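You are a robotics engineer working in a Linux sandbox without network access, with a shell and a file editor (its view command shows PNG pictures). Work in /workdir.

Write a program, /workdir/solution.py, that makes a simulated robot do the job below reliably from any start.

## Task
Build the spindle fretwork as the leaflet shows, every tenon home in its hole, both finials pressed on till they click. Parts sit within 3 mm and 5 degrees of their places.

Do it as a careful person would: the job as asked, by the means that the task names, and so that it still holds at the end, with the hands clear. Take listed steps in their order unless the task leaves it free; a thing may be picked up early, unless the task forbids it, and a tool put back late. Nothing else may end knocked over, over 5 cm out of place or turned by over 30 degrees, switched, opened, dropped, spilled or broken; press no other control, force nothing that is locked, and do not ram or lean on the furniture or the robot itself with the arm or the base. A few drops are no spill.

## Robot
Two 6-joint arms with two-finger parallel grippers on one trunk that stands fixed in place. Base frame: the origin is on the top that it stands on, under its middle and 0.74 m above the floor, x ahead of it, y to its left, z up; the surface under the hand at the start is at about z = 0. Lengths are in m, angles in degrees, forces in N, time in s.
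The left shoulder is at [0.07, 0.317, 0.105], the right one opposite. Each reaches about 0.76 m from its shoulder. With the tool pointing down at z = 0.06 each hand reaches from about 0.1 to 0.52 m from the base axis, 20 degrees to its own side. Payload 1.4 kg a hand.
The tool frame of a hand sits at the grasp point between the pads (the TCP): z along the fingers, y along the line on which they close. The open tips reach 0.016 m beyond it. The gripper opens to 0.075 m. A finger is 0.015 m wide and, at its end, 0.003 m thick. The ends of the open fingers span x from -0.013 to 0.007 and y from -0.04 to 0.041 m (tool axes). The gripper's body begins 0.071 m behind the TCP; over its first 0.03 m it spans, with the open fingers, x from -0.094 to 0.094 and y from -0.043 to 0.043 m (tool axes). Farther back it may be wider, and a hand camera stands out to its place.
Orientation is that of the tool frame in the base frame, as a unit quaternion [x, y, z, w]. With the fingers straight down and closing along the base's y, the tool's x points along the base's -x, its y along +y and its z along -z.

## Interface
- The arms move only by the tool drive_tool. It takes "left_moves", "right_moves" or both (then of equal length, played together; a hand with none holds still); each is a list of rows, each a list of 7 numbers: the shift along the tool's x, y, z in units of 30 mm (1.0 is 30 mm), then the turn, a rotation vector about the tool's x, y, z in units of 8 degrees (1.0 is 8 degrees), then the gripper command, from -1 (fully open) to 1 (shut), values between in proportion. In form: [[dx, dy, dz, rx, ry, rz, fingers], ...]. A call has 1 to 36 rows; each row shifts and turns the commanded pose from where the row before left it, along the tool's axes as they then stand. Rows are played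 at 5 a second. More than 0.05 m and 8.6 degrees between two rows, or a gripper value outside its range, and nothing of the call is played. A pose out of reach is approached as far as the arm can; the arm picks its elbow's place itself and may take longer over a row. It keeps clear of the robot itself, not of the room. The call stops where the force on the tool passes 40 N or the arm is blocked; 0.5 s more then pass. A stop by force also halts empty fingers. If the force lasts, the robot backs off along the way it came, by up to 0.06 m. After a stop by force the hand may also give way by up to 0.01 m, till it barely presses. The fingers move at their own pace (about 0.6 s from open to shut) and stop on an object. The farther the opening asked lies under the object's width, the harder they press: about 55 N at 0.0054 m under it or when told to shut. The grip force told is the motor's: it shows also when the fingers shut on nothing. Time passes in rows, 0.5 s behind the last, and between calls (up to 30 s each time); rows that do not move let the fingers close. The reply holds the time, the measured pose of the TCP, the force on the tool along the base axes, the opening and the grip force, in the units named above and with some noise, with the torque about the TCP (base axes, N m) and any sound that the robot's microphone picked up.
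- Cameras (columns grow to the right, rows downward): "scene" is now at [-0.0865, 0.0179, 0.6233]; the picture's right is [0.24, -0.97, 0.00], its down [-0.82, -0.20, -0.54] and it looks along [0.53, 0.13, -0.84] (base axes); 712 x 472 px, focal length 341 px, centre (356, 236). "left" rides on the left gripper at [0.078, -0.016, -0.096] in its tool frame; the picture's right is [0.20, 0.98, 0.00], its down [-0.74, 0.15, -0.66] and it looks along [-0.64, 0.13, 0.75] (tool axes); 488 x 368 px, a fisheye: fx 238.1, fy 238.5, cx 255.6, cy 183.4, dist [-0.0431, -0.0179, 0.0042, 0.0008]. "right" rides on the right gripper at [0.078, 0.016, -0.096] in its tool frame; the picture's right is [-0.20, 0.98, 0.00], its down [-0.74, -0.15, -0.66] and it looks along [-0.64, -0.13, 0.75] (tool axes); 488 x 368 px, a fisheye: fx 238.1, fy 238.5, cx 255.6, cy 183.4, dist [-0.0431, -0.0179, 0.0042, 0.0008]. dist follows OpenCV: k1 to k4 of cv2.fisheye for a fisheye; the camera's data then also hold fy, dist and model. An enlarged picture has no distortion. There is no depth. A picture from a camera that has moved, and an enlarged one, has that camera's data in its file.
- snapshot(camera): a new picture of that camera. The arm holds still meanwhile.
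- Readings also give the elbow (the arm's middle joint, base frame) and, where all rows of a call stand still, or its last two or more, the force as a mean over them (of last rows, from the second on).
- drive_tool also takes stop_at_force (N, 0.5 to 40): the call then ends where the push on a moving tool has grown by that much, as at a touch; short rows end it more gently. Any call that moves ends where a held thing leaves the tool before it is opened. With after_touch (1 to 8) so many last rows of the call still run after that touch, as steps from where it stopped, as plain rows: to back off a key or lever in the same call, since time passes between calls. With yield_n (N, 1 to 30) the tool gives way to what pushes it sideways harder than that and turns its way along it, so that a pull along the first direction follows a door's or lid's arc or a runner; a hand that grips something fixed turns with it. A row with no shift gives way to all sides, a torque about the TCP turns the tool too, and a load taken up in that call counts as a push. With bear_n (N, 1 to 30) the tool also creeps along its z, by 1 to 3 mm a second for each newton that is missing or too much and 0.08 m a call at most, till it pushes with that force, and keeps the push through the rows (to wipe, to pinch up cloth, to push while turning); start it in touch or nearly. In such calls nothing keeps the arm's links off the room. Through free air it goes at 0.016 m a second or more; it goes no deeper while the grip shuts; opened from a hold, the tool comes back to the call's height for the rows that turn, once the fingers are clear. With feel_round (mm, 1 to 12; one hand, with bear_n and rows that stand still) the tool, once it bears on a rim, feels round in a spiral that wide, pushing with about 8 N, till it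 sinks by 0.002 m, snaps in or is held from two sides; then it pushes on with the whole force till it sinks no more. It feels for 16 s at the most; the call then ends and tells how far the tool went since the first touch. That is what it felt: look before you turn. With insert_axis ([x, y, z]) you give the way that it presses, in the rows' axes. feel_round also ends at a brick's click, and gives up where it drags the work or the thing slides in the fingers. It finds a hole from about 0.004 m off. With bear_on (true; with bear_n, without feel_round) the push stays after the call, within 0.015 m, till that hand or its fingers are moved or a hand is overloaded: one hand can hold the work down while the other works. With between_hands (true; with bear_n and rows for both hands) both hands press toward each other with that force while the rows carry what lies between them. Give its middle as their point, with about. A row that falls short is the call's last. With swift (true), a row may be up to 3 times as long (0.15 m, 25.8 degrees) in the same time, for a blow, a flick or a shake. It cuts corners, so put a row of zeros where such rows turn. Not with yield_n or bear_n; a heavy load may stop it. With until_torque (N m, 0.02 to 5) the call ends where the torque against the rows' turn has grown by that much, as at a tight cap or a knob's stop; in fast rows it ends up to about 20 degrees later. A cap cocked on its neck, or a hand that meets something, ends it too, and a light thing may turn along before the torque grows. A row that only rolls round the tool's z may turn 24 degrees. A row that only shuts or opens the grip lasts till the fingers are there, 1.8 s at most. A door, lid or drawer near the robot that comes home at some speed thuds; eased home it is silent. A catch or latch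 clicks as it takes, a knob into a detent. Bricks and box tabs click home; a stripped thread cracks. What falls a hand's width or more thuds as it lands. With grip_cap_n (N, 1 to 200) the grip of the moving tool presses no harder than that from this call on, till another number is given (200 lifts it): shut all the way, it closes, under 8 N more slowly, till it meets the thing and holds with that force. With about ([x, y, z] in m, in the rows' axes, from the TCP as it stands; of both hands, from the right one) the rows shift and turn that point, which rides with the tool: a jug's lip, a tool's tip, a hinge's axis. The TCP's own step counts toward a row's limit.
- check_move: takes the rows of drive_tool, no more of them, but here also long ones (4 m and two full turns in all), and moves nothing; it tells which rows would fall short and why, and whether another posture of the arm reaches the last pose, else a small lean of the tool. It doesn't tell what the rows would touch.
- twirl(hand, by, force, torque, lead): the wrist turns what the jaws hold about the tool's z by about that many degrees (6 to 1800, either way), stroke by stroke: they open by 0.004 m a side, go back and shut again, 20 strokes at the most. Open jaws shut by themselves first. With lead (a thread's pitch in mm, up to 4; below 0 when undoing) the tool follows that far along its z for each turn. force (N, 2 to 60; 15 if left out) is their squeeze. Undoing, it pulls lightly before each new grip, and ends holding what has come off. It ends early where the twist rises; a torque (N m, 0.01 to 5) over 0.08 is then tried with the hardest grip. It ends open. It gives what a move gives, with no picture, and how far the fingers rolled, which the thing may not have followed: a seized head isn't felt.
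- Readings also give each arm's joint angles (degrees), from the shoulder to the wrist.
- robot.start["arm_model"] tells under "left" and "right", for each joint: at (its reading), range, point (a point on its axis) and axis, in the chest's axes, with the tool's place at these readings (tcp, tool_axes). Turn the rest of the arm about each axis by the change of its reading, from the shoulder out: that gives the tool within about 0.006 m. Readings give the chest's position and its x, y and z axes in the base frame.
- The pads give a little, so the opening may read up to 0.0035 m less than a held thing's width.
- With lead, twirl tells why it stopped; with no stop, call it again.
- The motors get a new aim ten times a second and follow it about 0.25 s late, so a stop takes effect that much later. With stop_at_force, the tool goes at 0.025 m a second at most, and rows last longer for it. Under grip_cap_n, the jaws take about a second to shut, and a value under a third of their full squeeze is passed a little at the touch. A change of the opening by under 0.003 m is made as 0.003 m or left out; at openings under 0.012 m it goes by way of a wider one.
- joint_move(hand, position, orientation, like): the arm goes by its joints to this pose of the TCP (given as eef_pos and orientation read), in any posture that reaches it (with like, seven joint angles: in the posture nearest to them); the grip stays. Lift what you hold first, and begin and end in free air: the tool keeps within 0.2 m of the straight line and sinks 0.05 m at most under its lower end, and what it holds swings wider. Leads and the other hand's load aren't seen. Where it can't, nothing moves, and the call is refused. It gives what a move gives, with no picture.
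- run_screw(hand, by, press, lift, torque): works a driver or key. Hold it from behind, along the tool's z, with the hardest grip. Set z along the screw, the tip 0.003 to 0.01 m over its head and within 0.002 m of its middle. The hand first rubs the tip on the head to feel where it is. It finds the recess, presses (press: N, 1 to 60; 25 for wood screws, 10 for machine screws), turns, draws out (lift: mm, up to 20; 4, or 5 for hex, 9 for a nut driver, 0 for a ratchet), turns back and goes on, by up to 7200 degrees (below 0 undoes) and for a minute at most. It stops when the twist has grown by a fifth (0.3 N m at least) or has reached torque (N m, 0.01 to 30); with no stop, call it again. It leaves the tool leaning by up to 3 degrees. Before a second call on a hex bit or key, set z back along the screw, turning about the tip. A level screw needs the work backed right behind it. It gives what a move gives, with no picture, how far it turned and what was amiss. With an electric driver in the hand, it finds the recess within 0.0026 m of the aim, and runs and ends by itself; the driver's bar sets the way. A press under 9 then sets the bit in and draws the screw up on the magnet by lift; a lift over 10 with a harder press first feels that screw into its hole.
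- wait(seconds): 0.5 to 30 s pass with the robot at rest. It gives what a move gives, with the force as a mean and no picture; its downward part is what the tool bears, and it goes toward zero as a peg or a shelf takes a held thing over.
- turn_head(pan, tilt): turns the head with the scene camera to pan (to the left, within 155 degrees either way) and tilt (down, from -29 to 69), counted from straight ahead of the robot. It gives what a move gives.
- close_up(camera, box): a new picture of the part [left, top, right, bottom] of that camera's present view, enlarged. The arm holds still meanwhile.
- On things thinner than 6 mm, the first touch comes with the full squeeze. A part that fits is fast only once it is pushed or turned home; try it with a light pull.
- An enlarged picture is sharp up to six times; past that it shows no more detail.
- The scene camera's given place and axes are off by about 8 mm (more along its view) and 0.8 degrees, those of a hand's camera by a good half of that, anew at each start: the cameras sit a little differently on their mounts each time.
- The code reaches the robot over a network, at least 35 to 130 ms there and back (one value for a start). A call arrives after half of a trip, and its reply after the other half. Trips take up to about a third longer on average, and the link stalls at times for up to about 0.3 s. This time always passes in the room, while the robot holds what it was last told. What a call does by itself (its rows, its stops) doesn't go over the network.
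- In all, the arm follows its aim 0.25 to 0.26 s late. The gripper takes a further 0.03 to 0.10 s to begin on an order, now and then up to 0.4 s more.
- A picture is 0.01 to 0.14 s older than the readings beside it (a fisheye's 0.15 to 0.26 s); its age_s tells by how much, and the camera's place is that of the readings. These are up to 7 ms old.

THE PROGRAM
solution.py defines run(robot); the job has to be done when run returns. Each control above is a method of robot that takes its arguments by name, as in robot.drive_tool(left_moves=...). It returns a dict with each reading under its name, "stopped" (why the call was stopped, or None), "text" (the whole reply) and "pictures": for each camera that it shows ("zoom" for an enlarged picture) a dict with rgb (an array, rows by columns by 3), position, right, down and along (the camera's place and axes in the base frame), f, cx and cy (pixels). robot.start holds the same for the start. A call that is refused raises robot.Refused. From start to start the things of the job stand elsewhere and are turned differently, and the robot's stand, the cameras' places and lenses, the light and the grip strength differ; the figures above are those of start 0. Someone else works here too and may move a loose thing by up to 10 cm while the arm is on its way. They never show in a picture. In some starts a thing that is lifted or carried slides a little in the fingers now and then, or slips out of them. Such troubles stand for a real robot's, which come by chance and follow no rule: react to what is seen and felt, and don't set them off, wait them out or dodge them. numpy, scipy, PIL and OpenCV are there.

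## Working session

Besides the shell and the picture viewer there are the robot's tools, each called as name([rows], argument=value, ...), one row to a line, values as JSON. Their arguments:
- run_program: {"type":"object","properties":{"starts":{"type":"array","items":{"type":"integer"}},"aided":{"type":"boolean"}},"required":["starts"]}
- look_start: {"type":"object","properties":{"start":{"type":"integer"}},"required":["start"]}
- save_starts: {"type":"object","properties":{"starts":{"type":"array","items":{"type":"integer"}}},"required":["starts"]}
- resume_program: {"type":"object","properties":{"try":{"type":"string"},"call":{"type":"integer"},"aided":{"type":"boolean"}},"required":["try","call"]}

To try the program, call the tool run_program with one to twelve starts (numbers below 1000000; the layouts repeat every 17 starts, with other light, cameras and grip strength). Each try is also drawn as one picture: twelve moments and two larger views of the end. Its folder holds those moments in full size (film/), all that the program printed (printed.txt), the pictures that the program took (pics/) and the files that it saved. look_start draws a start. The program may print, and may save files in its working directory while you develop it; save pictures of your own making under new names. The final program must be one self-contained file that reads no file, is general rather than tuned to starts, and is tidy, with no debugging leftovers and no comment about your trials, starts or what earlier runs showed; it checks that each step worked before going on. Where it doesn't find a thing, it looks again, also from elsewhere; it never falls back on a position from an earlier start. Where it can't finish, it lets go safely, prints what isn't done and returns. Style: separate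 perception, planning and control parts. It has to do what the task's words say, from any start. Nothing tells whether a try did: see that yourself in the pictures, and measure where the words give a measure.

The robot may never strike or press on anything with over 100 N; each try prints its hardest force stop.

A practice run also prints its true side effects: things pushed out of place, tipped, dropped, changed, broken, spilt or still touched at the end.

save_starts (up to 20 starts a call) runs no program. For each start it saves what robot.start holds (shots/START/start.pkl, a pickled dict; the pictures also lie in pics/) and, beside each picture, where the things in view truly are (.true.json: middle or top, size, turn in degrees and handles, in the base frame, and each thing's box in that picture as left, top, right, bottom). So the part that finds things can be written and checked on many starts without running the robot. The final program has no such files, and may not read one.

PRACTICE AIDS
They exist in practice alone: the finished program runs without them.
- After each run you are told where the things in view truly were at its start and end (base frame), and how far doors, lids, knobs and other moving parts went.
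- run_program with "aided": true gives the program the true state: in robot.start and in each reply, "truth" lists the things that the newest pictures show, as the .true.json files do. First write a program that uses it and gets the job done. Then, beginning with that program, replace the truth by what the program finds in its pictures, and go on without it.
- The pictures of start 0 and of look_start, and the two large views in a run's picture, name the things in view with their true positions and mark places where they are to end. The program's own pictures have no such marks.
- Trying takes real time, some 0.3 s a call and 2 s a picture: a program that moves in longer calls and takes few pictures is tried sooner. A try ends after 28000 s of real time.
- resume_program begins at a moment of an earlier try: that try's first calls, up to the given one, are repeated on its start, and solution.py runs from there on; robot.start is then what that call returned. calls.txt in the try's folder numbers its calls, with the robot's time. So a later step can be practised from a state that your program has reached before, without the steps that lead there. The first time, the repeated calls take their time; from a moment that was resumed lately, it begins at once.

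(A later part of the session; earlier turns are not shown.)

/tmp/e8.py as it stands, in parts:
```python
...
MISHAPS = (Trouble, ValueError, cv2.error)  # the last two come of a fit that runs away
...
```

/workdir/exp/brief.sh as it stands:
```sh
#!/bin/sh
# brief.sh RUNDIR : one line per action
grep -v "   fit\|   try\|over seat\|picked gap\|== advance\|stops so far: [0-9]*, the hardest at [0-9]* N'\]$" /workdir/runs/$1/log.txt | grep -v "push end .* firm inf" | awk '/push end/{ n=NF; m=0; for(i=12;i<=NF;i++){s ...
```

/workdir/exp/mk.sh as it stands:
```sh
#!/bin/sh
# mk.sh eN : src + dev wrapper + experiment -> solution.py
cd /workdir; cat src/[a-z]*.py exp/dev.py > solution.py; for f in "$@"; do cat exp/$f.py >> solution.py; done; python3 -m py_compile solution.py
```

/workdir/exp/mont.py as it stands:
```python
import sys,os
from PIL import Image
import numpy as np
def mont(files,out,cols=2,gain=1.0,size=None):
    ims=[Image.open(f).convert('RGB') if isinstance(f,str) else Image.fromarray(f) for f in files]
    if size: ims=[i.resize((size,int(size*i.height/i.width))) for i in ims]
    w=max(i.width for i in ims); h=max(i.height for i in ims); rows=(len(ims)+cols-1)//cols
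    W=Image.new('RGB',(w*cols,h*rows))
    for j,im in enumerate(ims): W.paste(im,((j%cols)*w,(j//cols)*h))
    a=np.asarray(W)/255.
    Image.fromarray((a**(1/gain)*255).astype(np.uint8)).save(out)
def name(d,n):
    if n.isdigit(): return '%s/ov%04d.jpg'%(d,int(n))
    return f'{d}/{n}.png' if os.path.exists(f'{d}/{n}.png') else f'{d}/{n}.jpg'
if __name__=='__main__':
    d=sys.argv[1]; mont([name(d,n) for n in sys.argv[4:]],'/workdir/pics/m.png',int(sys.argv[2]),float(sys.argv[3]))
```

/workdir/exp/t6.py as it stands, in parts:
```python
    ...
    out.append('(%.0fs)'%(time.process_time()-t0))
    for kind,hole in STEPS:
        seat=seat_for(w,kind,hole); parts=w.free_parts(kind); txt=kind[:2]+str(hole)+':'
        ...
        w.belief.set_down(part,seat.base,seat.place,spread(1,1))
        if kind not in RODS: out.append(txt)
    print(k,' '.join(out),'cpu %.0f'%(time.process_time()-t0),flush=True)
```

```bash
cd /workdir; grep "^#\(50\|51\)" runs/026_start29/log.txt | cut -c1-170 | tail -22; python3 exp/mont.py runs/026_start29 2 1.0 510 514
```

```text
#504    try s spindle q0.91 n132 s1 o0.92 [356.3 118.9  23.7]  
#504   judge scene spindle True h [-0.1] tip [ 0.3 -0.7] home True  TRUE [351. 122.  86.] tilt 0
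#504    try s low dowel q0.89 n91 s0 o0.63 [347.9 -31.3  24.8]  
#504   judge scene low dowel True h [0.2] tip [-0.2 -1.2] home True  TRUE [343. -28.  86.] tilt 0
#504    try s low dowel q0.89 n91 s0 o0.65 [359.  168.6  24.6]  
#504   judge scene low dowel True h [0.1] tip [ 0.1 -1.1] home True  TRUE [354. 172.  86.] tilt 0
#504    try s high dowel q0.91 n91 s0 o0.62 [353.5  68.8  24.8]  
#504   judge scene high dowel True h [0.2] tip [ 0.1 -0.8] home True  TRUE [348.  72.  86.] tilt 0
#504    try s ball q0.85 n35 s0 o0.74 [348.6 -31.1  66.9]  
#504   judge scene ball True h [-0.3] tip  home True  TRUE [343. -28.  67.] tilt 2
#504    try s ball q0.77 n40 s0 o0.77 [354.   68.7 108.6]  
#504   judge scene ball True h [-0.6] tip  home True  TRUE [349.  72. 109.] tilt 0
#504    try s ball q0.58 n36 s0 o0.75 [359.6 168.6  68.9]  
#504   judge scene ball None h [-0.4] tip  home True  TRUE [355. 172.  67.] tilt 0
#504 open [('top rail', 4), ('finial', 1), ('finial', 7)]
#504 pick left top rail tilt32 w40 merit -3.5 at [441.1 102.8   9. ]
#508    fit l top rail q0.88 n216 s1 d0.7/0.2 
#510    fit l top rail q0.65 n235 s1 d0.4/0.1 
#514    fit l top rail q0.49 n153 s1 d0.3/0.5 NO
#514    fit l top rail+ q0.49 n153 s1 d0.3/0.5 NO
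#514    fit l top rail+ q0.49 n153 s0 d0.3/0.6 NO
#514 Traceback (most recent call last):
```

View /workdir/pics/m.png

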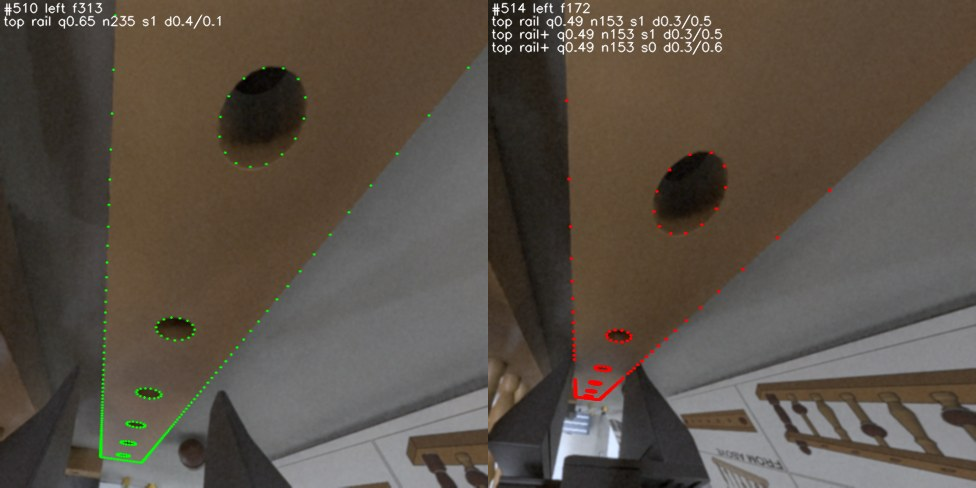

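```bash
sleep 420; cat /tmp/t6a.txt /tmp/t6b.txt
```

```text
12 (1s) ba2:L20(-2)+L37(-3) ba4:L20(-2)+L11(-1) ba6:R30(-3)+L37(-3) to4:L32@-5(-4)+L20@-3(-2) fi1:R80(-4)+L15(-3) fi7:RELAY L-62(-1)[116.  76.]>L80(-4)+R17(-3) cpu 15
13 (1s) ba2:L20(-2)+L37(-3) ba4:L20(-2)+L11(-0) ba6:RELAY L-10(-1)[160.  90.]>L20(-2)+L37(-3) to4:L32@-5(-4)+L20@-3(-2) fi1:R80(-4)+L15(-3) fi7:RELAY L111(-2)[160. 141.]>L80(-3)+L20(-4) cpu 19
0 (0s) ba2:L20(-2)+L37(-3) ba4:L25(-2)+L11(-0) ba6:L25(-2)+L37(-3) to4:L32@69(-6)+L20@21(-3) fi1:L80(-5)+L15(-3) fi7:L70(-5)+L17(-3) cpu 10
1 (0s) ba2:L20(-2)+L37(-4) ba4:L20(-2)+L11(-0) ba6:L30(-2)+L37(-4) to4:L20@-3(-3)+L20@-3(-1) fi1:R80(-6)+L15(-3) fi7:RELAY L-90(-1)[460. 231.]>L80(-3)+L24(-5) cpu 15
2 (1s) ba2:L20(-2)+L37(-3) ba4:L20(-2)+L11(-0) ba6:L25(-2)+L37(-3) to4:L32@44(-5)+L-20@3(-2) fi1:RELAY L83(-1)[176.  14.]>L80(-3)+L15(-3) fi7:RELAY L104(-1)[176.  14.]>L80(-3)+L20(-4) cpu 19
3 [finial later -inf now -0.8 RELAY L-90(-1)[ 270. -120.]>] (8s) ba2:L20(-2)+L28(-4) ba4:L20(-2)+L11(-0) ba6:L20(-2)+L37(-3) to4:L32@119(-7)+L20@96(-4) fi1:L80(-6)+L15(-3) fi7:R90(-6)+L15(-3) cpu 17
4 (1s) ba2:L20(-2)+L37(-3) ba4:L25(-2)+L11(-0) ba6:L25(-3)+L37(-3) to4:L32@44(-6)+L20@21(-3) fi1:RELAY L90(-1)E[130. 141.]>L80(-4)+L15(-3) fi7:RELAY R-70(-1)[ 116. -106.]>L90(-4)+L17(-3) cpu 21
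5 (1s) ba2:L25(-2)+L37(-3) ba4:L36(-4)+L11(-0) ba6:R45(-6)+L37(-3) to4:L32@44(-5)+L-20@3(-3) fi1:L80(-4)+L15(-3) fi7:RELAY L104(-1)[160. 141.]>L80(-3)+L17(-4) cpu 14
6 (0s) ba2:L20(-2)+L37(-3) ba4:L20(-2)+L11(-0) ba6:L20(-2)+L37(-3) to4:L32@-5(-4)+L20@-3(-2) fi1:L80(-5)+L15(-3) fi7:RELAY R-70(-2)[210. 120.]>L80(-4)+L24(-5) cpu 17
7 (0s) ba2:L20(-2)+L37(-3) ba4:L20(-2)+L11(-0) ba6:L20(-2)+L37(-4) to4:L20@-3(-3)+L20@-3(-1) fi1:L80(-5)+L15(-3) fi7:L70(-4)+R15(-3) cpu 10
8 (1s) ba2:L20(-2)+L37(-3) ba4:L25(-2)+L11(-0) ba6:L25(-2)+L37(-3) to4:L32@44(-5)+L-20@3(-2) fi1:L90(-4)+L15(-3) fi7:R70(-5)+R15(-3) cpu 10
9 (0s) ba2:L20(-2)+L37(-3) ba4:L20(-2)+L11(-0) ba6:L25(-2)+L37(-3) to4:L32@119(-8)+L-20@-71(-5) fi1:RELAY L97(-1)[130. 111.]>L80(-3)+L15(-3) fi7:RELAY L-62(-1)[430. 441.]>L80(-4)+L15(-3) cpu 18
10 (0s) ba2:L20(-2)+L37(-3) ba4:L20(-2)+L11(-1) ba6:L20(-2)+L37(-3) to4:L32@-5(-4)+L-20@3(-2) fi1:R80(-3)+L15(-3) fi7:RELAY L-80(-1)[204. 164.]>L80(-3)+R17(-3) cpu 16
11 (0s) ba2:L20(-2)+L37(-3) ba4:L20(-2)+L11(-0) ba6:L30(-3)+L37(-3) to4:L20@-3(-3)+L20@-3(-1) fi1:L80(-5)+L15(-3) fi7:RELAY L-90(-1)[430. 220.]>L80(-4)+L24(-5) cpu 15
14 (0s) ba2:L20(-2)+L37(-3) ba4:L20(-2)+L11(-0) ba6:L25(-2)+L37(-3) to4:L32@-5(-4)+L20@-3(-2) fi1:L80(-4)+L15(-3) fi7:R90(-5)+R20(-4) cpu 9
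15 (1s) ba2:L20(-2)+L37(-3) ba4:L20(-2)+L11(-0) ba6:L12(-3)+L37(-3) to4:L20@71(-6)+L20@21(-3) fi1:L80(-8)+L15(-3) fi7:RELAY R125(-2)[386.  76.]>L80(-3)+L17(-3) cpu 20
16 (1s) ba2:L20(-2)+L37(-3) ba4:L20(-2)+L11(-0) ba6:L20(-2)+L37(-3) to4:L32@44(-5)+L20@-3(-2) fi1:R80(-3)+L15(-3) fi7:RELAY L90(-1)E[130. 141.]>L80(-3)+L17(-3) cpu 14
```

```bash
cd /workdir/exp; export OMP_NUM_THREADS=1; sed -e 's/if kind not in RODS: out.append(txt)/out.append(txt)/' -e 's/for kind,hole in STEPS:/for kind,hole in STEPS[:7]:/' t6.py > t7.py; (python3 t7.py 0 1 2 3 4 5 6 7 8 > /tmp/t6a.txt 2>&1 &  python3 t7.py 9 10 11 12 13 14 15 16 > /tmp/t6b.txt 2>&1 ; wait); cat /tmp/t6a.txt /tmp/t6b.txt
```

```text
0 (0s) po1:L16(-2) po7:L16(-2) sp3:L16(-2) sp5:L16(-2) lo2:L16(-2) lo6:L16(-2) hi4:L20(-2) cpu 4
1 (0s) po1:L16(-2) po7:L16(-2) sp3:L20(-2) sp5:R16(-2) lo2:L16(-2) lo6:L30(-3) hi4:R20(-2) cpu 4
2 (0s) po1:L16(-2) po7:L16(-2) sp3:L20(-2) sp5:L30(-3) lo2:L16(-2) lo6:L20(-2) hi4:L38(-6) cpu 4
3 [finial later -inf now -0.8 RELAY L-90(-1)[ 270. -120.]>] (8s) po1:L16(-2) po7:L16(-2) sp3:L16(-2) sp5:L16(-2) lo2:L16(-2) lo6:L16(-2) hi4:L20(-2) cpu 12
4 (1s) po1:L16(-2) po7:L16(-2) sp3:L20(-2) sp5:L20(-2) lo2:L16(-2) lo6:L16(-2) hi4:L25(-3) cpu 5
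5 (1s) po1:L16(-2) po7:L16(-2) sp3:L16(-2) sp5:L20(-2) lo2:L16(-2) lo6:L20(-2) hi4:L30(-3) cpu 4
6 (0s) po1:L16(-2) po7:L20(-2) sp3:L25(-3) sp5:L25(-3) lo2:L16(-2) lo6:L20(-2) hi4:L30(-3) cpu 3
7 (0s) po1:L16(-2) po7:L20(-2) sp3:L20(-2) sp5:R16(-2) lo2:L16(-2) lo6:R16(-2) hi4:R20(-2) cpu 3
8 (1s) po1:L16(-2) po7:L16(-2) sp3:L16(-2) sp5:R20(-2) lo2:L16(-2) lo6:L30(-3) hi4:R20(-2) cpu 4
9 (0s) po1:L16(-2) po7:L16(-2) sp3:L16(-2) sp5:L25(-3) lo2:L16(-2) lo6:L16(-2) hi4:L16(-2) cpu 4
10 (0s) po1:L16(-2) po7:L20(-2) sp3:L20(-2) sp5:R20(-2) lo2:L16(-2) lo6:R16(-2) hi4:R20(-2) cpu 4
11 (0s) po1:L16(-2) po7:L20(-2) sp3:L16(-2) sp5:R16(-2) lo2:L16(-2) lo6:L30(-3) hi4:R20(-2) cpu 4
12 (1s) po1:L16(-2) po7:L20(-2) sp3:L16(-2) sp5:L30(-3) lo2:L16(-2) lo6:L25(-3) hi4:R20(-2) cpu 4
13 (1s) po1:L16(-2) po7:L20(-2) sp3:L30(-3) sp5:R20(-2) lo2:L16(-2) lo6:L30(-4) hi4:R25(-3) cpu 4
14 (0s) po1:L16(-2) po7:L20(-2) sp3:L20(-2) sp5:L30(-4) lo2:L16(-2) lo6:L25(-3) hi4:R25(-3) cpu 4
15 (1s) po1:L16(-2) po7:L16(-2) sp3:L16(-2) sp5:L20(-2) lo2:L16(-2) lo6:L16(-2) hi4:L25(-3) cpu 5
16 (1s) po1:L16(-2) po7:L16(-2) sp3:L16(-2) sp5:L20(-2) lo2:L16(-2) lo6:L16(-2) hi4:L30(-3) cpu 4
```

```bash
cd /workdir; cp -r src src_v5
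sh exp/mk.sh watch full; tail -3 solution.py
```

```text
    _flush(); save_rec(); print('calls %d pics %d clock %.0f cpu %.0f'%(Spy.calls,Spy.pics,Spy.clock,time.process_time()-t0))
MOST_SETBACKS=6
def run(robot): main(robot,Job.do)
```

run_program(starts=[32,33,34,36,37,38,39,42,43,44,46,47], aided=true)

```text
start 32: the program ran to its end; ended at 1275 s after 706 calls; force stops 0; side effects: none; picture: runs/028_start32/film.png
truly, at the start (base frame, m): wide bottom rail middle [0.281, 0.192, 0.012], turned -91.0 degrees; dark end post middle [0.195, 0.472, 0.097], turned -91.0 degrees; low collar dowel middle [0.228, -0.066, 0.088], turned -89.0 degrees; turned spindle middle [0.327, 0.47, 0.088], turned -91.0 degrees; high collar dowel middle [0.36, -0.062, 0.088], turned -89.0 degrees; turned spindle middle [0.294, -0.064, 0.088], turned -89.0 degrees; low collar dowel middle [0.129, 0.473, 0.088], turned -91.0 degrees; dark end post middle [0.261, 0.471, 0.097], turned -91.0 degrees; drilled ball middle [0.137, 0.106, 0.013], turned 92.0 degrees; drilled ball middle [0.361, 0.27, 0.013], turned 145.0 degrees; drilled ball middle [0.136, 0.159, 0.013], turned -11.0 degrees; narrow top rail middle [0.455, 0.195, 0.009], turned 95.0 degrees; acorn finial middle [0.414, 0.464, 0.012], turned 149.0 degrees; acorn finial middle [0.141, 0.254, 0.012], turned 134.0 degrees; brass ground bar middle [0.415, -0.28, 0.008], turned -90.0 degrees; red twenty amp breaker middle [0.33, -0.275, 0.033], turned -90.0 degrees
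truly, at the end (base frame, m): wide bottom rail middle [0.281, 0.192, 0.012], turned -91.0 degrees; dark end post middle [0.283, 0.343, 0.095], turned -130.0 degrees; low collar dowel middle [0.28, 0.093, 0.086], turned -47.0 degrees; turned spindle middle [0.28, 0.143, 0.086], turned -163.0 degrees; high collar dowel middle [0.281, 0.193, 0.086], turned -62.0 degrees; turned spindle middle [0.282, 0.242, 0.086], turned -53.0 degrees; low collar dowel middle [0.282, 0.293, 0.086], turned -161.0 degrees; dark end post middle [0.279, 0.042, 0.095], turned 180.0 degrees; drilled ball middle [0.281, 0.192, 0.109], turned -156.0 degrees; drilled ball middle [0.28, 0.092, 0.067], turned 8.0 degrees; drilled ball middle [0.282, 0.293, 0.067], turned -12.0 degrees; narrow top rail middle [0.281, 0.193, 0.163], turned 89.0 degrees; acorn finial middle [0.283, 0.343, 0.193], turned -119.0 degrees; acorn finial middle [0.279, 0.042, 0.193], turned 120.0 degrees; lift crank wheel middle [0.03, 0.86, 0.277], turned to -0.0 degrees (shut 0.0, open 2880.0); drilled offcut middle [0.228, 0.472, 0.013], turned -91.0 degrees
truly, parts that move: lift crank wheel turns from 0 (shut) to 2880 (open) degrees: -0 at the start, -0 to -0 on the way, -0 at the end
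Setback: the ball is not where it was.
The fretwork is built.
calls 706 pics 157 clock 1275 cpu 134

start 33: the program ran to its end; ended at 1190 s after 646 calls; force stops 0; side effects: none; picture: runs/028_start33/film.png
truly, at the start (base frame, m): wide bottom rail middle [0.27, 0.187, 0.012], turned -89.0 degrees; dark end post middle [0.253, 0.461, 0.097], turned -93.0 degrees; low collar dowel middle [0.246, -0.075, 0.088], turned -92.0 degrees; turned spindle middle [0.384, 0.454, 0.088], turned -93.0 degrees; high collar dowel middle [0.378, -0.079, 0.088], turned -92.0 degrees; turned spindle middle [0.312, -0.077, 0.088], turned -92.0 degrees; low collar dowel middle [0.187, 0.464, 0.088], turned -93.0 degrees; dark end post middle [0.319, 0.457, 0.097], turned -93.0 degrees; drilled ball middle [0.187, 0.365, 0.013], turned -92.0 degrees; drilled ball middle [0.117, 0.112, 0.013], turned 135.0 degrees; drilled ball middle [0.187, 0.252, 0.013], turned 144.0 degrees; narrow top rail middle [0.417, 0.16, 0.009], turned 92.0 degrees; acorn finial middle [0.126, 0.17, 0.012], turned -141.0 degrees; acorn finial middle [0.191, 0.013, 0.012], turned 139.0 degrees; brass ground bar middle [0.415, -0.28, 0.008], turned -90.0 degrees; red twenty amp breaker middle [0.33, -0.275, 0.033], turned -90.0 degrees
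truly, at the end (base frame, m): wide bottom rail middle [0.27, 0.187, 0.012], turned -89.0 degrees; dark end post middle [0.267, 0.337, 0.095], turned -119.0 degrees; low collar dowel middle [0.268, 0.287, 0.086], turned -43.0 degrees; turned spindle middle [0.271, 0.137, 0.086], turned -159.0 degrees; high collar dowel middle [0.27, 0.187, 0.086], turned -79.0 degrees; turned spindle middle [0.269, 0.237, 0.086], turned -62.0 degrees; low collar dowel middle [0.272, 0.087, 0.086], turned -169.0 degrees; dark end post middle [0.273, 0.037, 0.095], turned -169.0 degrees; drilled ball middle [0.272, 0.087, 0.067], turned 141.0 degrees; drilled ball middle [0.27, 0.186, 0.109], turned -144.0 degrees; drilled ball middle [0.268, 0.286, 0.067], turned -142.0 degrees; narrow top rail middle [0.27, 0.187, 0.163], turned 91.0 degrees; acorn finial middle [0.267, 0.337, 0.193], turned -83.0 degrees; acorn finial middle [0.273, 0.037, 0.193], turned -91.0 degrees; lift crank wheel middle [0.03, 0.86, 0.277], turned to -0.0 degrees (shut 0.0, open 2880.0); subpanel enclosure middle [0.245, -0.54, 0.033], turned -90.0 degrees
truly, parts that move: lift crank wheel turns from 0 (shut) to 2880 (open) degrees: -0 at the start, -0 to -0 on the way, -0 at the end
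Setback: the finial is not where it was.
The fretwork is built.
calls 646 pics 145 clock 1190 cpu 125

start 34: the program ran to its end; ended at 1166 s after 654 calls; force stops 0; side effects: none; picture: runs/028_start34/film.png
truly, at the start (base frame, m): wide bottom rail middle [0.311, 0.213, 0.012], turned -89.0 degrees; dark end post middle [0.305, 0.436, 0.097], turned -91.0 degrees; low collar dowel middle [0.186, -0.058, 0.088], turned -87.0 degrees; turned spindle middle [0.437, 0.434, 0.088], turned -91.0 degrees; high collar dowel middle [0.318, -0.051, 0.088], turned -87.0 degrees; turned spindle middle [0.252, -0.055, 0.088], turned -87.0 degrees; low collar dowel middle [0.24, 0.437, 0.088], turned -91.0 degrees; dark end post middle [0.371, 0.435, 0.097], turned -91.0 degrees; drilled ball middle [0.473, 0.51, 0.013], turned 109.0 degrees; drilled ball middle [0.324, -0.166, 0.013], turned 67.0 degrees; drilled ball middle [0.162, 0.085, 0.013], turned 66.0 degrees; narrow top rail middle [0.465, 0.184, 0.009], turned -84.0 degrees; acorn finial middle [0.207, 0.026, 0.012], turned 179.0 degrees; acorn finial middle [0.397, 0.111, 0.012], turned 74.0 degrees; red twenty amp breaker middle [0.38, -0.275, 0.033], turned -90.0 degrees; yellow twenty five amp breaker middle [0.38, -0.33, 0.033], turned -90.0 degrees
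truly, at the end (base frame, m): wide bottom rail middle [0.309, 0.213, 0.012], turned -89.0 degrees; dark end post middle [0.305, 0.363, 0.095], turned -102.0 degrees; low collar dowel middle [0.311, 0.113, 0.086], turned -44.0 degrees; turned spindle middle [0.307, 0.263, 0.086], turned -110.0 degrees; high collar dowel middle [0.309, 0.213, 0.086], turned -60.0 degrees; turned spindle middle [0.31, 0.163, 0.086], turned -61.0 degrees; low collar dowel middle [0.306, 0.313, 0.086], turned 177.0 degrees; dark end post middle [0.312, 0.063, 0.095], turned -150.0 degrees; drilled ball middle [0.309, 0.213, 0.109], turned 71.0 degrees; drilled ball middle [0.305, 0.313, 0.067], turned 121.0 degrees; drilled ball middle [0.312, 0.113, 0.067], turned 47.0 degrees; narrow top rail middle [0.308, 0.213, 0.163], turned -89.0 degrees; acorn finial middle [0.305, 0.363, 0.193], turned -178.0 degrees; acorn finial middle [0.312, 0.063, 0.193], turned 140.0 degrees; lift crank wheel middle [0.08, 0.86, 0.277], turned to -0.0 degrees (shut 0.0, open 2880.0)
truly, parts that move: lift crank wheel turns from 0 (shut) to 2880 (open) degrees: -0 at the start, -0 to -0 on the way, -0 at the end
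The fretwork is built.
calls 654 pics 160 clock 1166 cpu 166

start 36: the program ran to its end; ended at 1129 s after 699 calls; force stops 0; side effects: none; picture: runs/028_start36/film.png
truly, at the start (base frame, m): wide bottom rail middle [0.359, 0.188, 0.012], turned -87.0 degrees; dark end post middle [0.335, 0.436, 0.097], turned -86.0 degrees; low collar dowel middle [0.334, -0.055, 0.088], turned -104.0 degrees; turned spindle middle [0.467, 0.445, 0.088], turned -86.0 degrees; high collar dowel middle [0.462, -0.087, 0.088], turned -104.0 degrees; turned spindle middle [0.398, -0.071, 0.088], turned -104.0 degrees; low collar dowel middle [0.269, 0.432, 0.088], turned -86.0 degrees; dark end post middle [0.401, 0.441, 0.097], turned -86.0 degrees; drilled ball middle [0.364, 0.512, 0.013], turned -178.0 degrees; drilled ball middle [0.223, 0.097, 0.013], turned 104.0 degrees; drilled ball middle [0.171, 0.133, 0.013], turned -15.0 degrees; narrow top rail middle [0.485, 0.183, 0.009], turned -86.0 degrees; acorn finial middle [0.143, 0.244, 0.012], turned -4.0 degrees; acorn finial middle [0.249, 0.218, 0.012], turned 18.0 degrees; red twenty amp breaker middle [0.38, -0.275, 0.033], turned -90.0 degrees; yellow twenty five amp breaker middle [0.38, -0.33, 0.033], turned -90.0 degrees
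truly, at the end (base frame, m): wide bottom rail middle [0.359, 0.188, 0.012], turned -87.0 degrees; dark end post middle [0.367, 0.038, 0.095], turned -146.0 degrees; low collar dowel middle [0.354, 0.288, 0.086], turned -44.0 degrees; turned spindle middle [0.362, 0.138, 0.086], turned -135.0 degrees; high collar dowel middle [0.359, 0.188, 0.086], turned -77.0 degrees; turned spindle middle [0.356, 0.238, 0.086], turned -66.0 degrees; low collar dowel middle [0.365, 0.088, 0.086], turned -157.0 degrees; dark end post middle [0.351, 0.338, 0.095], turned -106.0 degrees; drilled ball middle [0.354, 0.288, 0.067], turned 168.0 degrees; drilled ball middle [0.365, 0.089, 0.067], turned 86.0 degrees; drilled ball middle [0.359, 0.188, 0.109], turned 48.0 degrees; narrow top rail middle [0.36, 0.188, 0.163], turned -87.0 degrees; acorn finial middle [0.367, 0.038, 0.193], turned 146.0 degrees; acorn finial middle [0.351, 0.338, 0.193], turned 165.0 degrees; lift crank wheel middle [0.08, 0.86, 0.277], turned to -0.0 degrees (shut 0.0, open 2880.0)
truly, parts that move: lift crank wheel turns from 0 (shut) to 2880 (open) degrees: -0 at the start, -0 to -0 on the way, -0 at the end
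The fretwork is built.
calls 699 pics 143 clock 1129 cpu 106

start 37: the program ran to its end; ended at 1005 s after 618 calls; force stops 0; side effects: none; picture: runs/028_start37/film.png
truly, at the start (base frame, m): wide bottom rail middle [0.254, 0.268, 0.012], turned -92.0 degrees; dark end post middle [0.19, 0.525, 0.097], turned -87.0 degrees; low collar dowel middle [0.215, -0.02, 0.088], turned -88.0 degrees; turned spindle middle [0.322, 0.531, 0.088], turned -87.0 degrees; high collar dowel middle [0.347, -0.016, 0.088], turned -88.0 degrees; turned spindle middle [0.281, -0.018, 0.088], turned -88.0 degrees; low collar dowel middle [0.124, 0.521, 0.088], turned -87.0 degrees; dark end post middle [0.256, 0.528, 0.097], turned -87.0 degrees; drilled ball middle [0.328, 0.182, 0.013], turned -20.0 degrees; drilled ball middle [0.33, 0.394, 0.013], turned -102.0 degrees; drilled ball middle [0.124, -0.014, 0.013], turned -95.0 degrees; narrow top rail middle [0.39, 0.24, 0.009], turned -90.0 degrees; acorn finial middle [0.153, 0.204, 0.012], turned 153.0 degrees; acorn finial middle [0.453, -0.11, 0.012], turned -42.0 degrees; yellow twenty five amp breaker middle [0.33, -0.28, 0.033], turned -90.0 degrees; brass ground bar middle [0.415, -0.23, 0.008], turned -90.0 degrees
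truly, at the end (base frame, m): wide bottom rail middle [0.24, 0.268, 0.012], turned -100.0 degrees; dark end post middle [0.265, 0.416, 0.095], turned -119.0 degrees; low collar dowel middle [0.256, 0.367, 0.086], turned 1.0 degrees; turned spindle middle [0.231, 0.219, 0.086], turned -160.0 degrees; high collar dowel middle [0.24, 0.268, 0.086], turned -52.0 degrees; turned spindle middle [0.248, 0.318, 0.086], turned -29.0 degrees; low collar dowel middle [0.222, 0.17, 0.086], turned 159.0 degrees; dark end post middle [0.214, 0.12, 0.095], turned -176.0 degrees; drilled ball middle [0.24, 0.268, 0.109], turned 48.0 degrees; drilled ball middle [0.256, 0.367, 0.067], turned -41.0 degrees; drilled ball middle [0.222, 0.17, 0.067], turned -35.0 degrees; narrow top rail middle [0.239, 0.268, 0.163], turned -100.0 degrees; acorn finial middle [0.153, 0.204, 0.012], turned 153.0 degrees; acorn finial middle [0.214, 0.12, 0.193], turned -109.0 degrees; drilled offcut middle [0.223, 0.526, 0.013], turned -87.0 degrees; lift crank wheel middle [0.03, 0.91, 0.277], turned to -0.0 degrees (shut 0.0, open 2880.0)
truly, parts that move: lift crank wheel turns from 0 (shut) to 2880 (open) degrees: -0 at the start, -0 to -0 on the way, -0 at the end
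Setback: the left arm was stopped: stopped in row 5 (left hand): the held thing left the tool; the commanded pose is now the measured one.
Setback: no arm can bring a finial to its place.
Setback: no arm can bring a finial to its place.
Setback: no arm can bring a finial to its place.
Setback: no arm can bring a finial to its place.
Setback: no arm can bring a finial to its place.
Not done: the finial at hole 7
calls 618 pics 154 clock 992 cpu 111

start 38: the program ran to its end; ended at 1533 s after 800 calls; force stops 0; side effects: none; picture: runs/028_start38/film.png
truly, at the start (base frame, m): wide bottom rail middle [0.311, 0.192, 0.012], turned -92.0 degrees; dark end post middle [0.312, 0.473, 0.097], turned -95.0 degrees; low collar dowel middle [0.246, -0.078, 0.088], turned -87.0 degrees; turned spindle middle [0.443, 0.461, 0.088], turned -95.0 degrees; high collar dowel middle [0.378, -0.072, 0.088], turned -87.0 degrees; turned spindle middle [0.312, -0.075, 0.088], turned -87.0 degrees; low collar dowel middle [0.246, 0.479, 0.088], turned -95.0 degrees; dark end post middle [0.377, 0.467, 0.097], turned -95.0 degrees; drilled ball middle [0.217, 0.099, 0.013], turned -97.0 degrees; drilled ball middle [0.497, 0.18, 0.013], turned -175.0 degrees; drilled ball middle [0.058, 0.108, 0.013], turned 59.0 degrees; narrow top rail middle [0.4, 0.225, 0.009], turned 93.0 degrees; acorn finial middle [0.22, 0.313, 0.012], turned -13.0 degrees; acorn finial middle [0.467, 0.008, 0.012], turned -124.0 degrees; red twenty amp breaker middle [0.38, -0.275, 0.033], turned -90.0 degrees; yellow twenty five amp breaker middle [0.38, -0.33, 0.033], turned -90.0 degrees
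truly, at the end (base frame, m): wide bottom rail middle [0.311, 0.192, 0.012], turned -92.0 degrees; dark end post middle [0.305, 0.043, 0.095], turned 178.0 degrees; low collar dowel middle [0.316, 0.292, 0.086], turned -34.0 degrees; turned spindle middle [0.308, 0.142, 0.086], turned -138.0 degrees; high collar dowel middle [0.311, 0.192, 0.086], turned -62.0 degrees; turned spindle middle [0.313, 0.242, 0.086], turned -40.0 degrees; low collar dowel middle [0.306, 0.092, 0.086], turned -172.0 degrees; dark end post middle [0.317, 0.342, 0.095], turned -112.0 degrees; drilled ball middle [0.311, 0.192, 0.109], turned -58.0 degrees; drilled ball middle [0.306, 0.092, 0.067], turned -168.0 degrees; drilled ball middle [0.316, 0.292, 0.067], turned 177.0 degrees; narrow top rail middle [0.311, 0.192, 0.163], turned 88.0 degrees; acorn finial middle [0.291, 0.285, 0.036], turned -104.0 degrees; acorn finial middle [0.305, 0.043, 0.193], turned 128.0 degrees; lift crank wheel middle [0.08, 0.86, 0.277], turned to -0.0 degrees (shut 0.0, open 2880.0)
truly, parts that move: lift crank wheel turns from 0 (shut) to 2880 (open) degrees: -0 at the start, -0 to -0 on the way, -0 at the end
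Setback: the left arm was stopped: stopped in row 5 (left hand): the held thing left the tool; the commanded pose is now the measured one.
Setback: the way to the finial is not free.
Setback: the left arm was stopped: stopped in row 10 (left hand): the held thing left the tool; the commanded pose is now the measured one.
Setback: no finial is to be found.
Setback: no finial is to be found.
Setback: no finial is to be found.
Not done: the finial at hole 7
calls 800 pics 247 clock 1533 cpu 314

start 39: the program ran to its end; ended at 1082 s after 654 calls; force stops 0; side effects: none; picture: runs/028_start39/film.png
truly, at the start (base frame, m): wide bottom rail middle [0.32, 0.19, 0.012], turned -90.0 degrees; dark end post middle [0.289, 0.454, 0.097], turned -87.0 degrees; low collar dowel middle [0.26, -0.074, 0.088], turned -90.0 degrees; turned spindle middle [0.421, 0.461, 0.088], turned -87.0 degrees; high collar dowel middle [0.392, -0.074, 0.088], turned -90.0 degrees; turned spindle middle [0.326, -0.074, 0.088], turned -90.0 degrees; low collar dowel middle [0.223, 0.45, 0.088], turned -87.0 degrees; dark end post middle [0.355, 0.457, 0.097], turned -87.0 degrees; drilled ball middle [0.143, 0.242, 0.013], turned -94.0 degrees; drilled ball middle [0.487, 0.228, 0.013], turned -20.0 degrees; drilled ball middle [0.097, 0.005, 0.013], turned -27.0 degrees; narrow top rail middle [0.411, 0.176, 0.009], turned 85.0 degrees; acorn finial middle [0.209, 0.051, 0.012], turned -111.0 degrees; acorn finial middle [0.236, 0.117, 0.012], turned -7.0 degrees; red twenty amp breaker middle [0.38, -0.275, 0.033], turned -90.0 degrees; yellow twenty five amp breaker middle [0.38, -0.33, 0.033], turned -90.0 degrees
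truly, at the end (base frame, m): wide bottom rail middle [0.32, 0.19, 0.012], turned -90.0 degrees; dark end post middle [0.32, 0.34, 0.095], turned -110.0 degrees; low collar dowel middle [0.32, 0.29, 0.086], turned -24.0 degrees; turned spindle middle [0.32, 0.14, 0.086], turned -136.0 degrees; high collar dowel middle [0.32, 0.19, 0.086], turned -62.0 degrees; turned spindle middle [0.32, 0.24, 0.086], turned -37.0 degrees; low collar dowel middle [0.32, 0.09, 0.086], turned -162.0 degrees; dark end post middle [0.32, 0.04, 0.095], turned -170.0 degrees; drilled ball middle [0.321, 0.29, 0.067], turned -104.0 degrees; drilled ball middle [0.319, 0.09, 0.067], turned -72.0 degrees; drilled ball middle [0.32, 0.19, 0.109], turned 116.0 degrees; narrow top rail middle [0.319, 0.191, 0.163], turned 90.0 degrees; acorn finial middle [0.32, 0.04, 0.193], turned 131.0 degrees; acorn finial middle [0.32, 0.34, 0.193], turned 180.0 degrees; lift crank wheel middle [0.08, 0.86, 0.277], turned to -0.0 degrees (shut 0.0, open 2880.0)
truly, parts that move: lift crank wheel turns from 0 (shut) to 2880 (open) degrees: -0 at the start, -0 to -0 on the way, -0 at the end
The fretwork is built.
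calls 654 pics 133 clock 1082 cpu 91

start 42: the program ran to its end; ended at 1069 s after 651 calls; force stops 0; side effects: fret rail is still touched; picture: runs/028_start42/film.png
truly, at the start (base frame, m): wide bottom rail middle [0.309, 0.097, 0.012], turned -107.0 degrees; dark end post middle [0.284, 0.346, 0.097], turned -89.0 degrees; low collar dowel middle [0.287, -0.144, 0.088], turned -87.0 degrees; turned spindle middle [0.416, 0.347, 0.088], turned -89.0 degrees; high collar dowel middle [0.418, -0.138, 0.088], turned -87.0 degrees; turned spindle middle [0.353, -0.141, 0.088], turned -87.0 degrees; low collar dowel middle [0.218, 0.345, 0.088], turned -89.0 degrees; dark end post middle [0.35, 0.346, 0.097], turned -89.0 degrees; drilled ball middle [0.162, -0.02, 0.013], turned 78.0 degrees; drilled ball middle [0.532, 0.093, 0.013], turned -85.0 degrees; drilled ball middle [0.533, 0.029, 0.013], turned 53.0 degrees; narrow top rail middle [0.448, 0.119, 0.009], turned -84.0 degrees; acorn finial middle [0.155, 0.231, 0.012], turned -42.0 degrees; acorn finial middle [0.14, -0.075, 0.012], turned -149.0 degrees; red twenty amp breaker middle [0.38, -0.32, 0.033], turned -90.0 degrees; red twenty amp breaker middle [0.38, -0.375, 0.033], turned -90.0 degrees
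truly, at the end (base frame, m): wide bottom rail middle [0.309, 0.097, 0.012], turned -107.0 degrees; dark end post middle [0.354, 0.24, 0.095], turned -118.0 degrees; low collar dowel middle [0.34, 0.19, 0.086], turned -37.0 degrees; turned spindle middle [0.294, 0.049, 0.086], turned -151.0 degrees; high collar dowel middle [0.309, 0.097, 0.086], turned -48.0 degrees; turned spindle middle [0.324, 0.145, 0.086], turned -47.0 degrees; low collar dowel middle [0.279, 0.001, 0.086], turned -152.0 degrees; dark end post middle [0.264, -0.046, 0.095], turned -158.0 degrees; drilled ball middle [0.279, 0.002, 0.067], turned 58.0 degrees; drilled ball middle [0.309, 0.097, 0.109], turned -127.0 degrees; drilled ball middle [0.34, 0.191, 0.067], turned -4.0 degrees; narrow top rail middle [0.304, 0.088, 0.21], turned -107.0 degrees; acorn finial middle [0.155, 0.231, 0.012], turned -42.0 degrees; acorn finial middle [0.14, -0.075, 0.012], turned -149.0 degrees; drilled offcut middle [0.386, -0.139, 0.013], turned -87.0 degrees; lift crank wheel middle [0.08, 0.76, 0.277], turned to -0.0 degrees (shut 0.0, open 2880.0)
truly, parts that move: lift crank wheel turns from 0 (shut) to 2880 (open) degrees: -0 at the start, -0 to -0 on the way, -0 at the end; lift brake lever turns from 0 (shut) to 25 (open) degrees: -0 at the start, -0 to -0 on the way, -0 at the end
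Setback: the ball cannot be lined up with its place.
Setback: there is no place to put the top rail.
Setback: there is no place to put the top rail.
Setback: there is no place to put the top rail.
Setback: there is no place to put the top rail.
Setback: there is no place to put the top rail.
While winding up: there is no place to put the top rail.
Not done: the low dowel at hole 6, the top rail at hole 4, the finial at hole 1, the finial at hole 7
calls 651 pics 153 clock 1051 cpu 118

start 43: the program ran to its end; ended at 1278 s after 704 calls; force stops 0; side effects: none; picture: runs/028_start43/film.png
truly, at the start (base frame, m): wide bottom rail middle [0.334, 0.309, 0.012], turned -83.0 degrees; dark end post middle [0.322, 0.548, 0.097], turned -94.0 degrees; low collar dowel middle [0.258, 0.04, 0.088], turned -90.0 degrees; turned spindle middle [0.454, 0.539, 0.088], turned -94.0 degrees; high collar dowel middle [0.39, 0.04, 0.088], turned -90.0 degrees; turned spindle middle [0.324, 0.04, 0.088], turned -90.0 degrees; low collar dowel middle [0.257, 0.553, 0.088], turned -94.0 degrees; dark end post middle [0.388, 0.544, 0.097], turned -94.0 degrees; drilled ball middle [0.107, 0.478, 0.013], turned 76.0 degrees; drilled ball middle [0.222, 0.121, 0.013], turned -8.0 degrees; drilled ball middle [0.178, -0.053, 0.013], turned -54.0 degrees; narrow top rail middle [0.46, 0.27, 0.009], turned -88.0 degrees; acorn finial middle [0.211, 0.195, 0.012], turned 33.0 degrees; acorn finial middle [0.452, -0.04, 0.012], turned 93.0 degrees; yellow twenty five amp breaker middle [0.38, -0.23, 0.033], turned -90.0 degrees; red twenty amp breaker middle [0.38, -0.175, 0.033], turned -90.0 degrees
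truly, at the end (base frame, m): wide bottom rail middle [0.334, 0.309, 0.012], turned -83.0 degrees; dark end post middle [0.351, 0.16, 0.095], turned -163.0 degrees; low collar dowel middle [0.322, 0.408, 0.086], turned -28.0 degrees; turned spindle middle [0.328, 0.359, 0.086], turned -114.0 degrees; high collar dowel middle [0.334, 0.309, 0.086], turned -53.0 degrees; turned spindle middle [0.339, 0.26, 0.086], turned -50.0 degrees; low collar dowel middle [0.345, 0.21, 0.086], turned -162.0 degrees; dark end post middle [0.316, 0.458, 0.095], turned -104.0 degrees; drilled ball middle [0.322, 0.409, 0.067], turned -22.0 degrees; drilled ball middle [0.334, 0.309, 0.109], turned 42.0 degrees; drilled ball middle [0.345, 0.21, 0.067], turned 11.0 degrees; narrow top rail middle [0.334, 0.309, 0.163], turned 97.0 degrees; acorn finial middle [0.316, 0.458, 0.193], turned -159.0 degrees; acorn finial middle [0.351, 0.16, 0.193], turned -122.0 degrees
truly, parts that move: lift crank wheel turns from 0 (shut) to 2880 (open) degrees: -0 at the start, -0 to -0 on the way, -0 at the end
Setback: the finial is not where it was.
The fretwork is built.
calls 704 pics 173 clock 1278 cpu 194

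start 44: the program ran to its end; ended at 1686 s after 932 calls; force stops 0; side effects: none; picture: runs/028_start44/film.png
truly, at the start (base frame, m): wide bottom rail middle [0.346, 0.067, 0.012], turned -95.0 degrees; dark end post middle [0.368, 0.355, 0.097], turned -101.0 degrees; low collar dowel middle [0.289, -0.173, 0.088], turned -95.0 degrees; turned spindle middle [0.497, 0.329, 0.088], turned -101.0 degrees; high collar dowel middle [0.42, -0.185, 0.088], turned -95.0 degrees; turned spindle middle [0.354, -0.179, 0.088], turned -95.0 degrees; low collar dowel middle [0.303, 0.368, 0.088], turned -101.0 degrees; dark end post middle [0.432, 0.342, 0.097], turned -101.0 degrees; drilled ball middle [0.087, 0.134, 0.013], turned -78.0 degrees; drilled ball middle [0.262, 0.175, 0.013], turned 162.0 degrees; drilled ball middle [0.192, 0.108, 0.013], turned -50.0 degrees; narrow top rail middle [0.481, 0.081, 0.009], turned -97.0 degrees; acorn finial middle [0.219, 0.025, 0.012], turned 124.0 degrees; acorn finial middle [0.225, 0.295, 0.012], turned 134.0 degrees; red twenty amp breaker middle [0.38, -0.32, 0.033], turned -90.0 degrees; red twenty amp breaker middle [0.38, -0.375, 0.033], turned -90.0 degrees
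truly, at the end (base frame, m): wide bottom rail middle [0.346, 0.067, 0.012], turned -95.0 degrees; dark end post middle [0.333, -0.082, 0.095], turned -164.0 degrees; low collar dowel middle [0.337, -0.033, 0.086], turned -85.0 degrees; turned spindle middle [0.342, 0.017, 0.086], turned -149.0 degrees; high collar dowel middle [0.346, 0.067, 0.086], turned -80.0 degrees; turned spindle middle [0.35, 0.117, 0.086], turned -66.0 degrees; low collar dowel middle [0.355, 0.167, 0.086], turned -146.0 degrees; dark end post middle [0.359, 0.216, 0.095], turned -122.0 degrees; drilled ball middle [0.355, 0.167, 0.067], turned 34.0 degrees; drilled ball middle [0.337, -0.033, 0.067], turned 144.0 degrees; drilled ball middle [0.346, 0.067, 0.109], turned -95.0 degrees; narrow top rail middle [0.346, 0.067, 0.163], turned -95.0 degrees; acorn finial middle [0.333, -0.082, 0.193], turned -145.0 degrees; acorn finial middle [0.359, 0.216, 0.193], turned 174.0 degrees
truly, parts that move: lift crank wheel turns from 0 (shut) to 2880 (open) degrees: -0 at the start, -0 to -0 on the way, -0 at the end
The fretwork is built.
calls 932 pics 165 clock 1686 cpu 134

start 46: the program ran to its end; ended at 1329 s after 724 calls; force stops 0; side effects: none; picture: runs/028_start46/film.png
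truly, at the start (base frame, m): wide bottom rail middle [0.349, 0.072, 0.012], turned -93.0 degrees; dark end post middle [0.337, 0.341, 0.097], turned -94.0 degrees; low collar dowel middle [0.19, -0.154, 0.088], turned -90.0 degrees; turned spindle middle [0.469, 0.331, 0.088], turned -94.0 degrees; high collar dowel middle [0.322, -0.154, 0.088], turned -90.0 degrees; turned spindle middle [0.256, -0.154, 0.088], turned -90.0 degrees; low collar dowel middle [0.272, 0.346, 0.088], turned -94.0 degrees; dark end post middle [0.403, 0.336, 0.097], turned -94.0 degrees; drilled ball middle [0.221, 0.154, 0.013], turned -11.0 degrees; drilled ball middle [0.109, 0.167, 0.013], turned 79.0 degrees; drilled ball middle [0.219, -0.006, 0.013], turned -61.0 degrees; narrow top rail middle [0.436, 0.106, 0.009], turned -90.0 degrees; acorn finial middle [0.493, -0.022, 0.012], turned 108.0 degrees; acorn finial middle [0.374, -0.226, 0.012], turned 55.0 degrees; red twenty amp breaker middle [0.38, -0.32, 0.033], turned -90.0 degrees; red twenty amp breaker middle [0.38, -0.375, 0.033], turned -90.0 degrees
truly, at the end (base frame, m): wide bottom rail middle [0.349, 0.072, 0.012], turned -93.0 degrees; dark end post middle [0.356, 0.221, 0.095], turned -113.0 degrees; low collar dowel middle [0.354, 0.172, 0.086], turned -33.0 degrees; turned spindle middle [0.346, 0.022, 0.086], turned -146.0 degrees; high collar dowel middle [0.349, 0.072, 0.086], turned -51.0 degrees; turned spindle middle [0.351, 0.122, 0.086], turned -54.0 degrees; low collar dowel middle [0.343, -0.028, 0.086], turned -152.0 degrees; dark end post middle [0.341, -0.078, 0.095], turned -153.0 degrees; drilled ball middle [0.349, 0.072, 0.109], turned -32.0 degrees; drilled ball middle [0.354,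 0.172, 0.067], turned 86.0 degrees; drilled ball middle [0.344, -0.028, 0.067], turned -76.0 degrees; narrow top rail middle [0.348, 0.072, 0.163], turned -93.0 degrees; acorn finial middle [0.356, 0.221, 0.193], turned -163.0 degrees; acorn finial middle [0.341, -0.077, 0.193], turned -142.0 degrees; lift crank wheel middle [0.08, 0.76, 0.277], turned to -0.0 degrees (shut 0.0, open 2880.0); red twenty amp breaker middle [0.265, -0.43, 0.033], turned -90.0 degrees
truly, parts that move: lift crank wheel turns from 0 (shut) to 2880 (open) degrees: -0 at the start, -0 to -0 on the way, -0 at the end
The fretwork is built.
calls 724 pics 135 clock 1329 cpu 110

start 47: the program ran to its end; ended at 1468 s after 776 calls; force stops 0; side effects: none; picture: runs/028_start47/film.png
truly, at the start (base frame, m): wide bottom rail middle [0.309, 0.116, 0.012], turned -93.0 degrees; dark end post middle [0.421, 0.357, 0.097], turned -93.0 degrees; low collar dowel middle [0.242, -0.175, 0.088], turned -90.0 degrees; turned spindle middle [0.553, 0.35, 0.088], turned -93.0 degrees; high collar dowel middle [0.374, -0.176, 0.088], turned -90.0 degrees; turned spindle middle [0.308, -0.176, 0.088], turned -90.0 degrees; low collar dowel middle [0.355, 0.361, 0.088], turned -93.0 degrees; dark end post middle [0.487, 0.354, 0.097], turned -93.0 degrees; drilled ball middle [0.207, 0.173, 0.013], turned -76.0 degrees; drilled ball middle [0.128, 0.226, 0.013], turned 104.0 degrees; drilled ball middle [0.198, 0.094, 0.013], turned -7.0 degrees; narrow top rail middle [0.49, 0.108, 0.009], turned -96.0 degrees; acorn finial middle [0.407, -0.068, 0.012], turned -78.0 degrees; acorn finial middle [0.241, -0.109, 0.012], turned 15.0 degrees; red twenty amp breaker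 middle [0.38, -0.32, 0.033], turned -90.0 degrees; red twenty amp breaker middle [0.38, -0.375, 0.033], turned -90.0 degrees
truly, at the end (base frame, m): wide bottom rail middle [0.309, 0.116, 0.012], turned -93.0 degrees; dark end post middle [0.302, -0.034, 0.095], turned -162.0 degrees; low collar dowel middle [0.314, 0.216, 0.086], turned -45.0 degrees; turned spindle middle [0.306, 0.066, 0.086], turned -148.0 degrees; high collar dowel middle [0.309, 0.116, 0.086], turned -53.0 degrees; turned spindle middle [0.311, 0.165, 0.086], turned -64.0 degrees; low collar dowel middle [0.304, 0.016, 0.086], turned -169.0 degrees; dark end post middle [0.316, 0.266, 0.095], turned -104.0 degrees; drilled ball middle [0.309, 0.116, 0.109], turned -99.0 degrees; drilled ball middle [0.314, 0.216, 0.067], turned 39.0 degrees; drilled ball middle [0.304, 0.016, 0.067], turned -34.0 degrees; narrow top rail middle [0.309, 0.116, 0.163], turned -93.0 degrees; acorn finial middle [0.302, -0.034, 0.193], turned -133.0 degrees; acorn finial middle [0.316, 0.266, 0.193], turned -99.0 degrees; lift crank wheel middle [0.08, 0.76, 0.277], turned to -0.0 degrees (shut 0.0, open 2880.0)
truly, parts that move: lift crank wheel turns from 0 (shut) to 2880 (open) degrees: -0 at the start, -0 to -0 on the way, -0 at the end; lift brake lever turns from 0 (shut) to 25 (open) degrees: -0 at the start, -0 to -0 on the way, -0 at the end
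The fretwork is built.
calls 776 pics 143 clock 1468 cpu 120
```

```bash
cd /workdir
sh exp/brief.sh 028_start37 170 | awk '/top rail tilt/{f=1} f' | head -70
```

```text
#498 pick right top rail tilt32 w40 merit -5.6 at [392.5 238.4   9. ]
#509 put right top rail tilt32 w40 merit -0.9 at [389.7 234.5  21.8] -> [242.1 266.7 154. ]
#545   push 0.0 -> 2.6 steps 21 max 4
#550   judge scene top rail True h [0.4 0.3] tip  home True  TRUE [239. 269. 163.] tilt 0
#550 pick right finial tilt90 w24 merit -5.8 at [ 455.5 -112.    12. ]
#559 put right finial tilt90 w24 merit -1.3 at [ 454.3 -113.1   23.7] -> [217.4 118.3 171.9]
#576   push 3.5 -> 1.7 steps 3 max 1
#579   judge right finial True h [2.6] tip  home False  TRUE [214. 120. 194.] tilt 0
#581 press left finial tilt11 w24 merit -2.3 at [219.  120.2 195.1]
#585   judge left finial True h [2.3] tip  home False  TRUE [214. 120. 194.] tilt 0
#592 !! ['heard: snap']
#593   push 0.0 -> 1.6 steps 3 max 6
#596   judge left finial True h [1.3] tip  home True clicked TRUE [214. 120. 193.] tilt 0
#596 move_aside finial 
#596 TROUBLE in advance no arm can bring a finial to its place
#596 == get_ready
#602 search {}
#602 == review
#603   judge scene top rail True h [0.1 0.2] tip  home True  TRUE [239. 268. 163.] tilt 0
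#603   judge scene finial True h [-0.1] tip  home True clicked TRUE [214. 120. 193.] tilt 0
#603 open [('finial', 7)]
#603 search {}
#603 RESULT bott 3, post 4, low  4, spin 4, high 4, spin 4, low  4, post 4, ball 4, ball 3, ball 4, top  4, fini 4, fini 4, rack 3
#603 move_aside finial 
#603 TROUBLE in advance no arm can bring a finial to its place
#603 == get_ready
#607 search {}
#607 == review
#608   judge scene top rail True h [-0.   0.2] tip  home True  TRUE [239. 268. 163.] tilt 0
#608   judge scene finial True h [-0.1] tip  home True clicked TRUE [214. 120. 193.] tilt 0
#608 open [('finial', 7)]
#608 search {}
#608 RESULT bott 3, post 4, low  4, spin 4, high 4, spin 4, low  4, post 4, ball 4, ball 3, ball 4, top  4, fini 4, fini 4, rack 3
#608 move_aside finial 
#608 TROUBLE in advance no arm can bring a finial to its place
#608 == get_ready
#612 search {}
#612 == review
#613   judge scene top rail True h [-0.   0.2] tip  home True  TRUE [239. 268. 163.] tilt 0
#613   judge scene finial True h [-0.] tip  home True clicked TRUE [214. 120. 193.] tilt 0
#613 open [('finial', 7)]
#613 search {}
#613 RESULT bott 3, post 4, low  4, spin 4, high 4, spin 4, low  4, post 4, ball 4, ball 3, ball 4, top  4, fini 4, fini 4, rack 3
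#613 move_aside finial 
#613 TROUBLE in advance no arm can bring a finial to its place
#613 == get_ready
#617 search {}
#617 == review
#618   judge scene top rail True h [-0.   0.2] tip  home True  TRUE [239. 268. 163.] tilt 0
#618   judge scene finial True h [-0.1] tip  home True clicked TRUE [214. 120. 193.] tilt 0
#618 open [('finial', 7)]
#618 search {}
#618 RESULT bott 3, post 4, low  4, spin 4, high 4, spin 4, low  4, post 4, ball 4, ball 3, ball 4, top  4, fini 4, fini 4, rack 3
#618 move_aside finial 
#618 TROUBLE in advance no arm can bring a finial to its place
```

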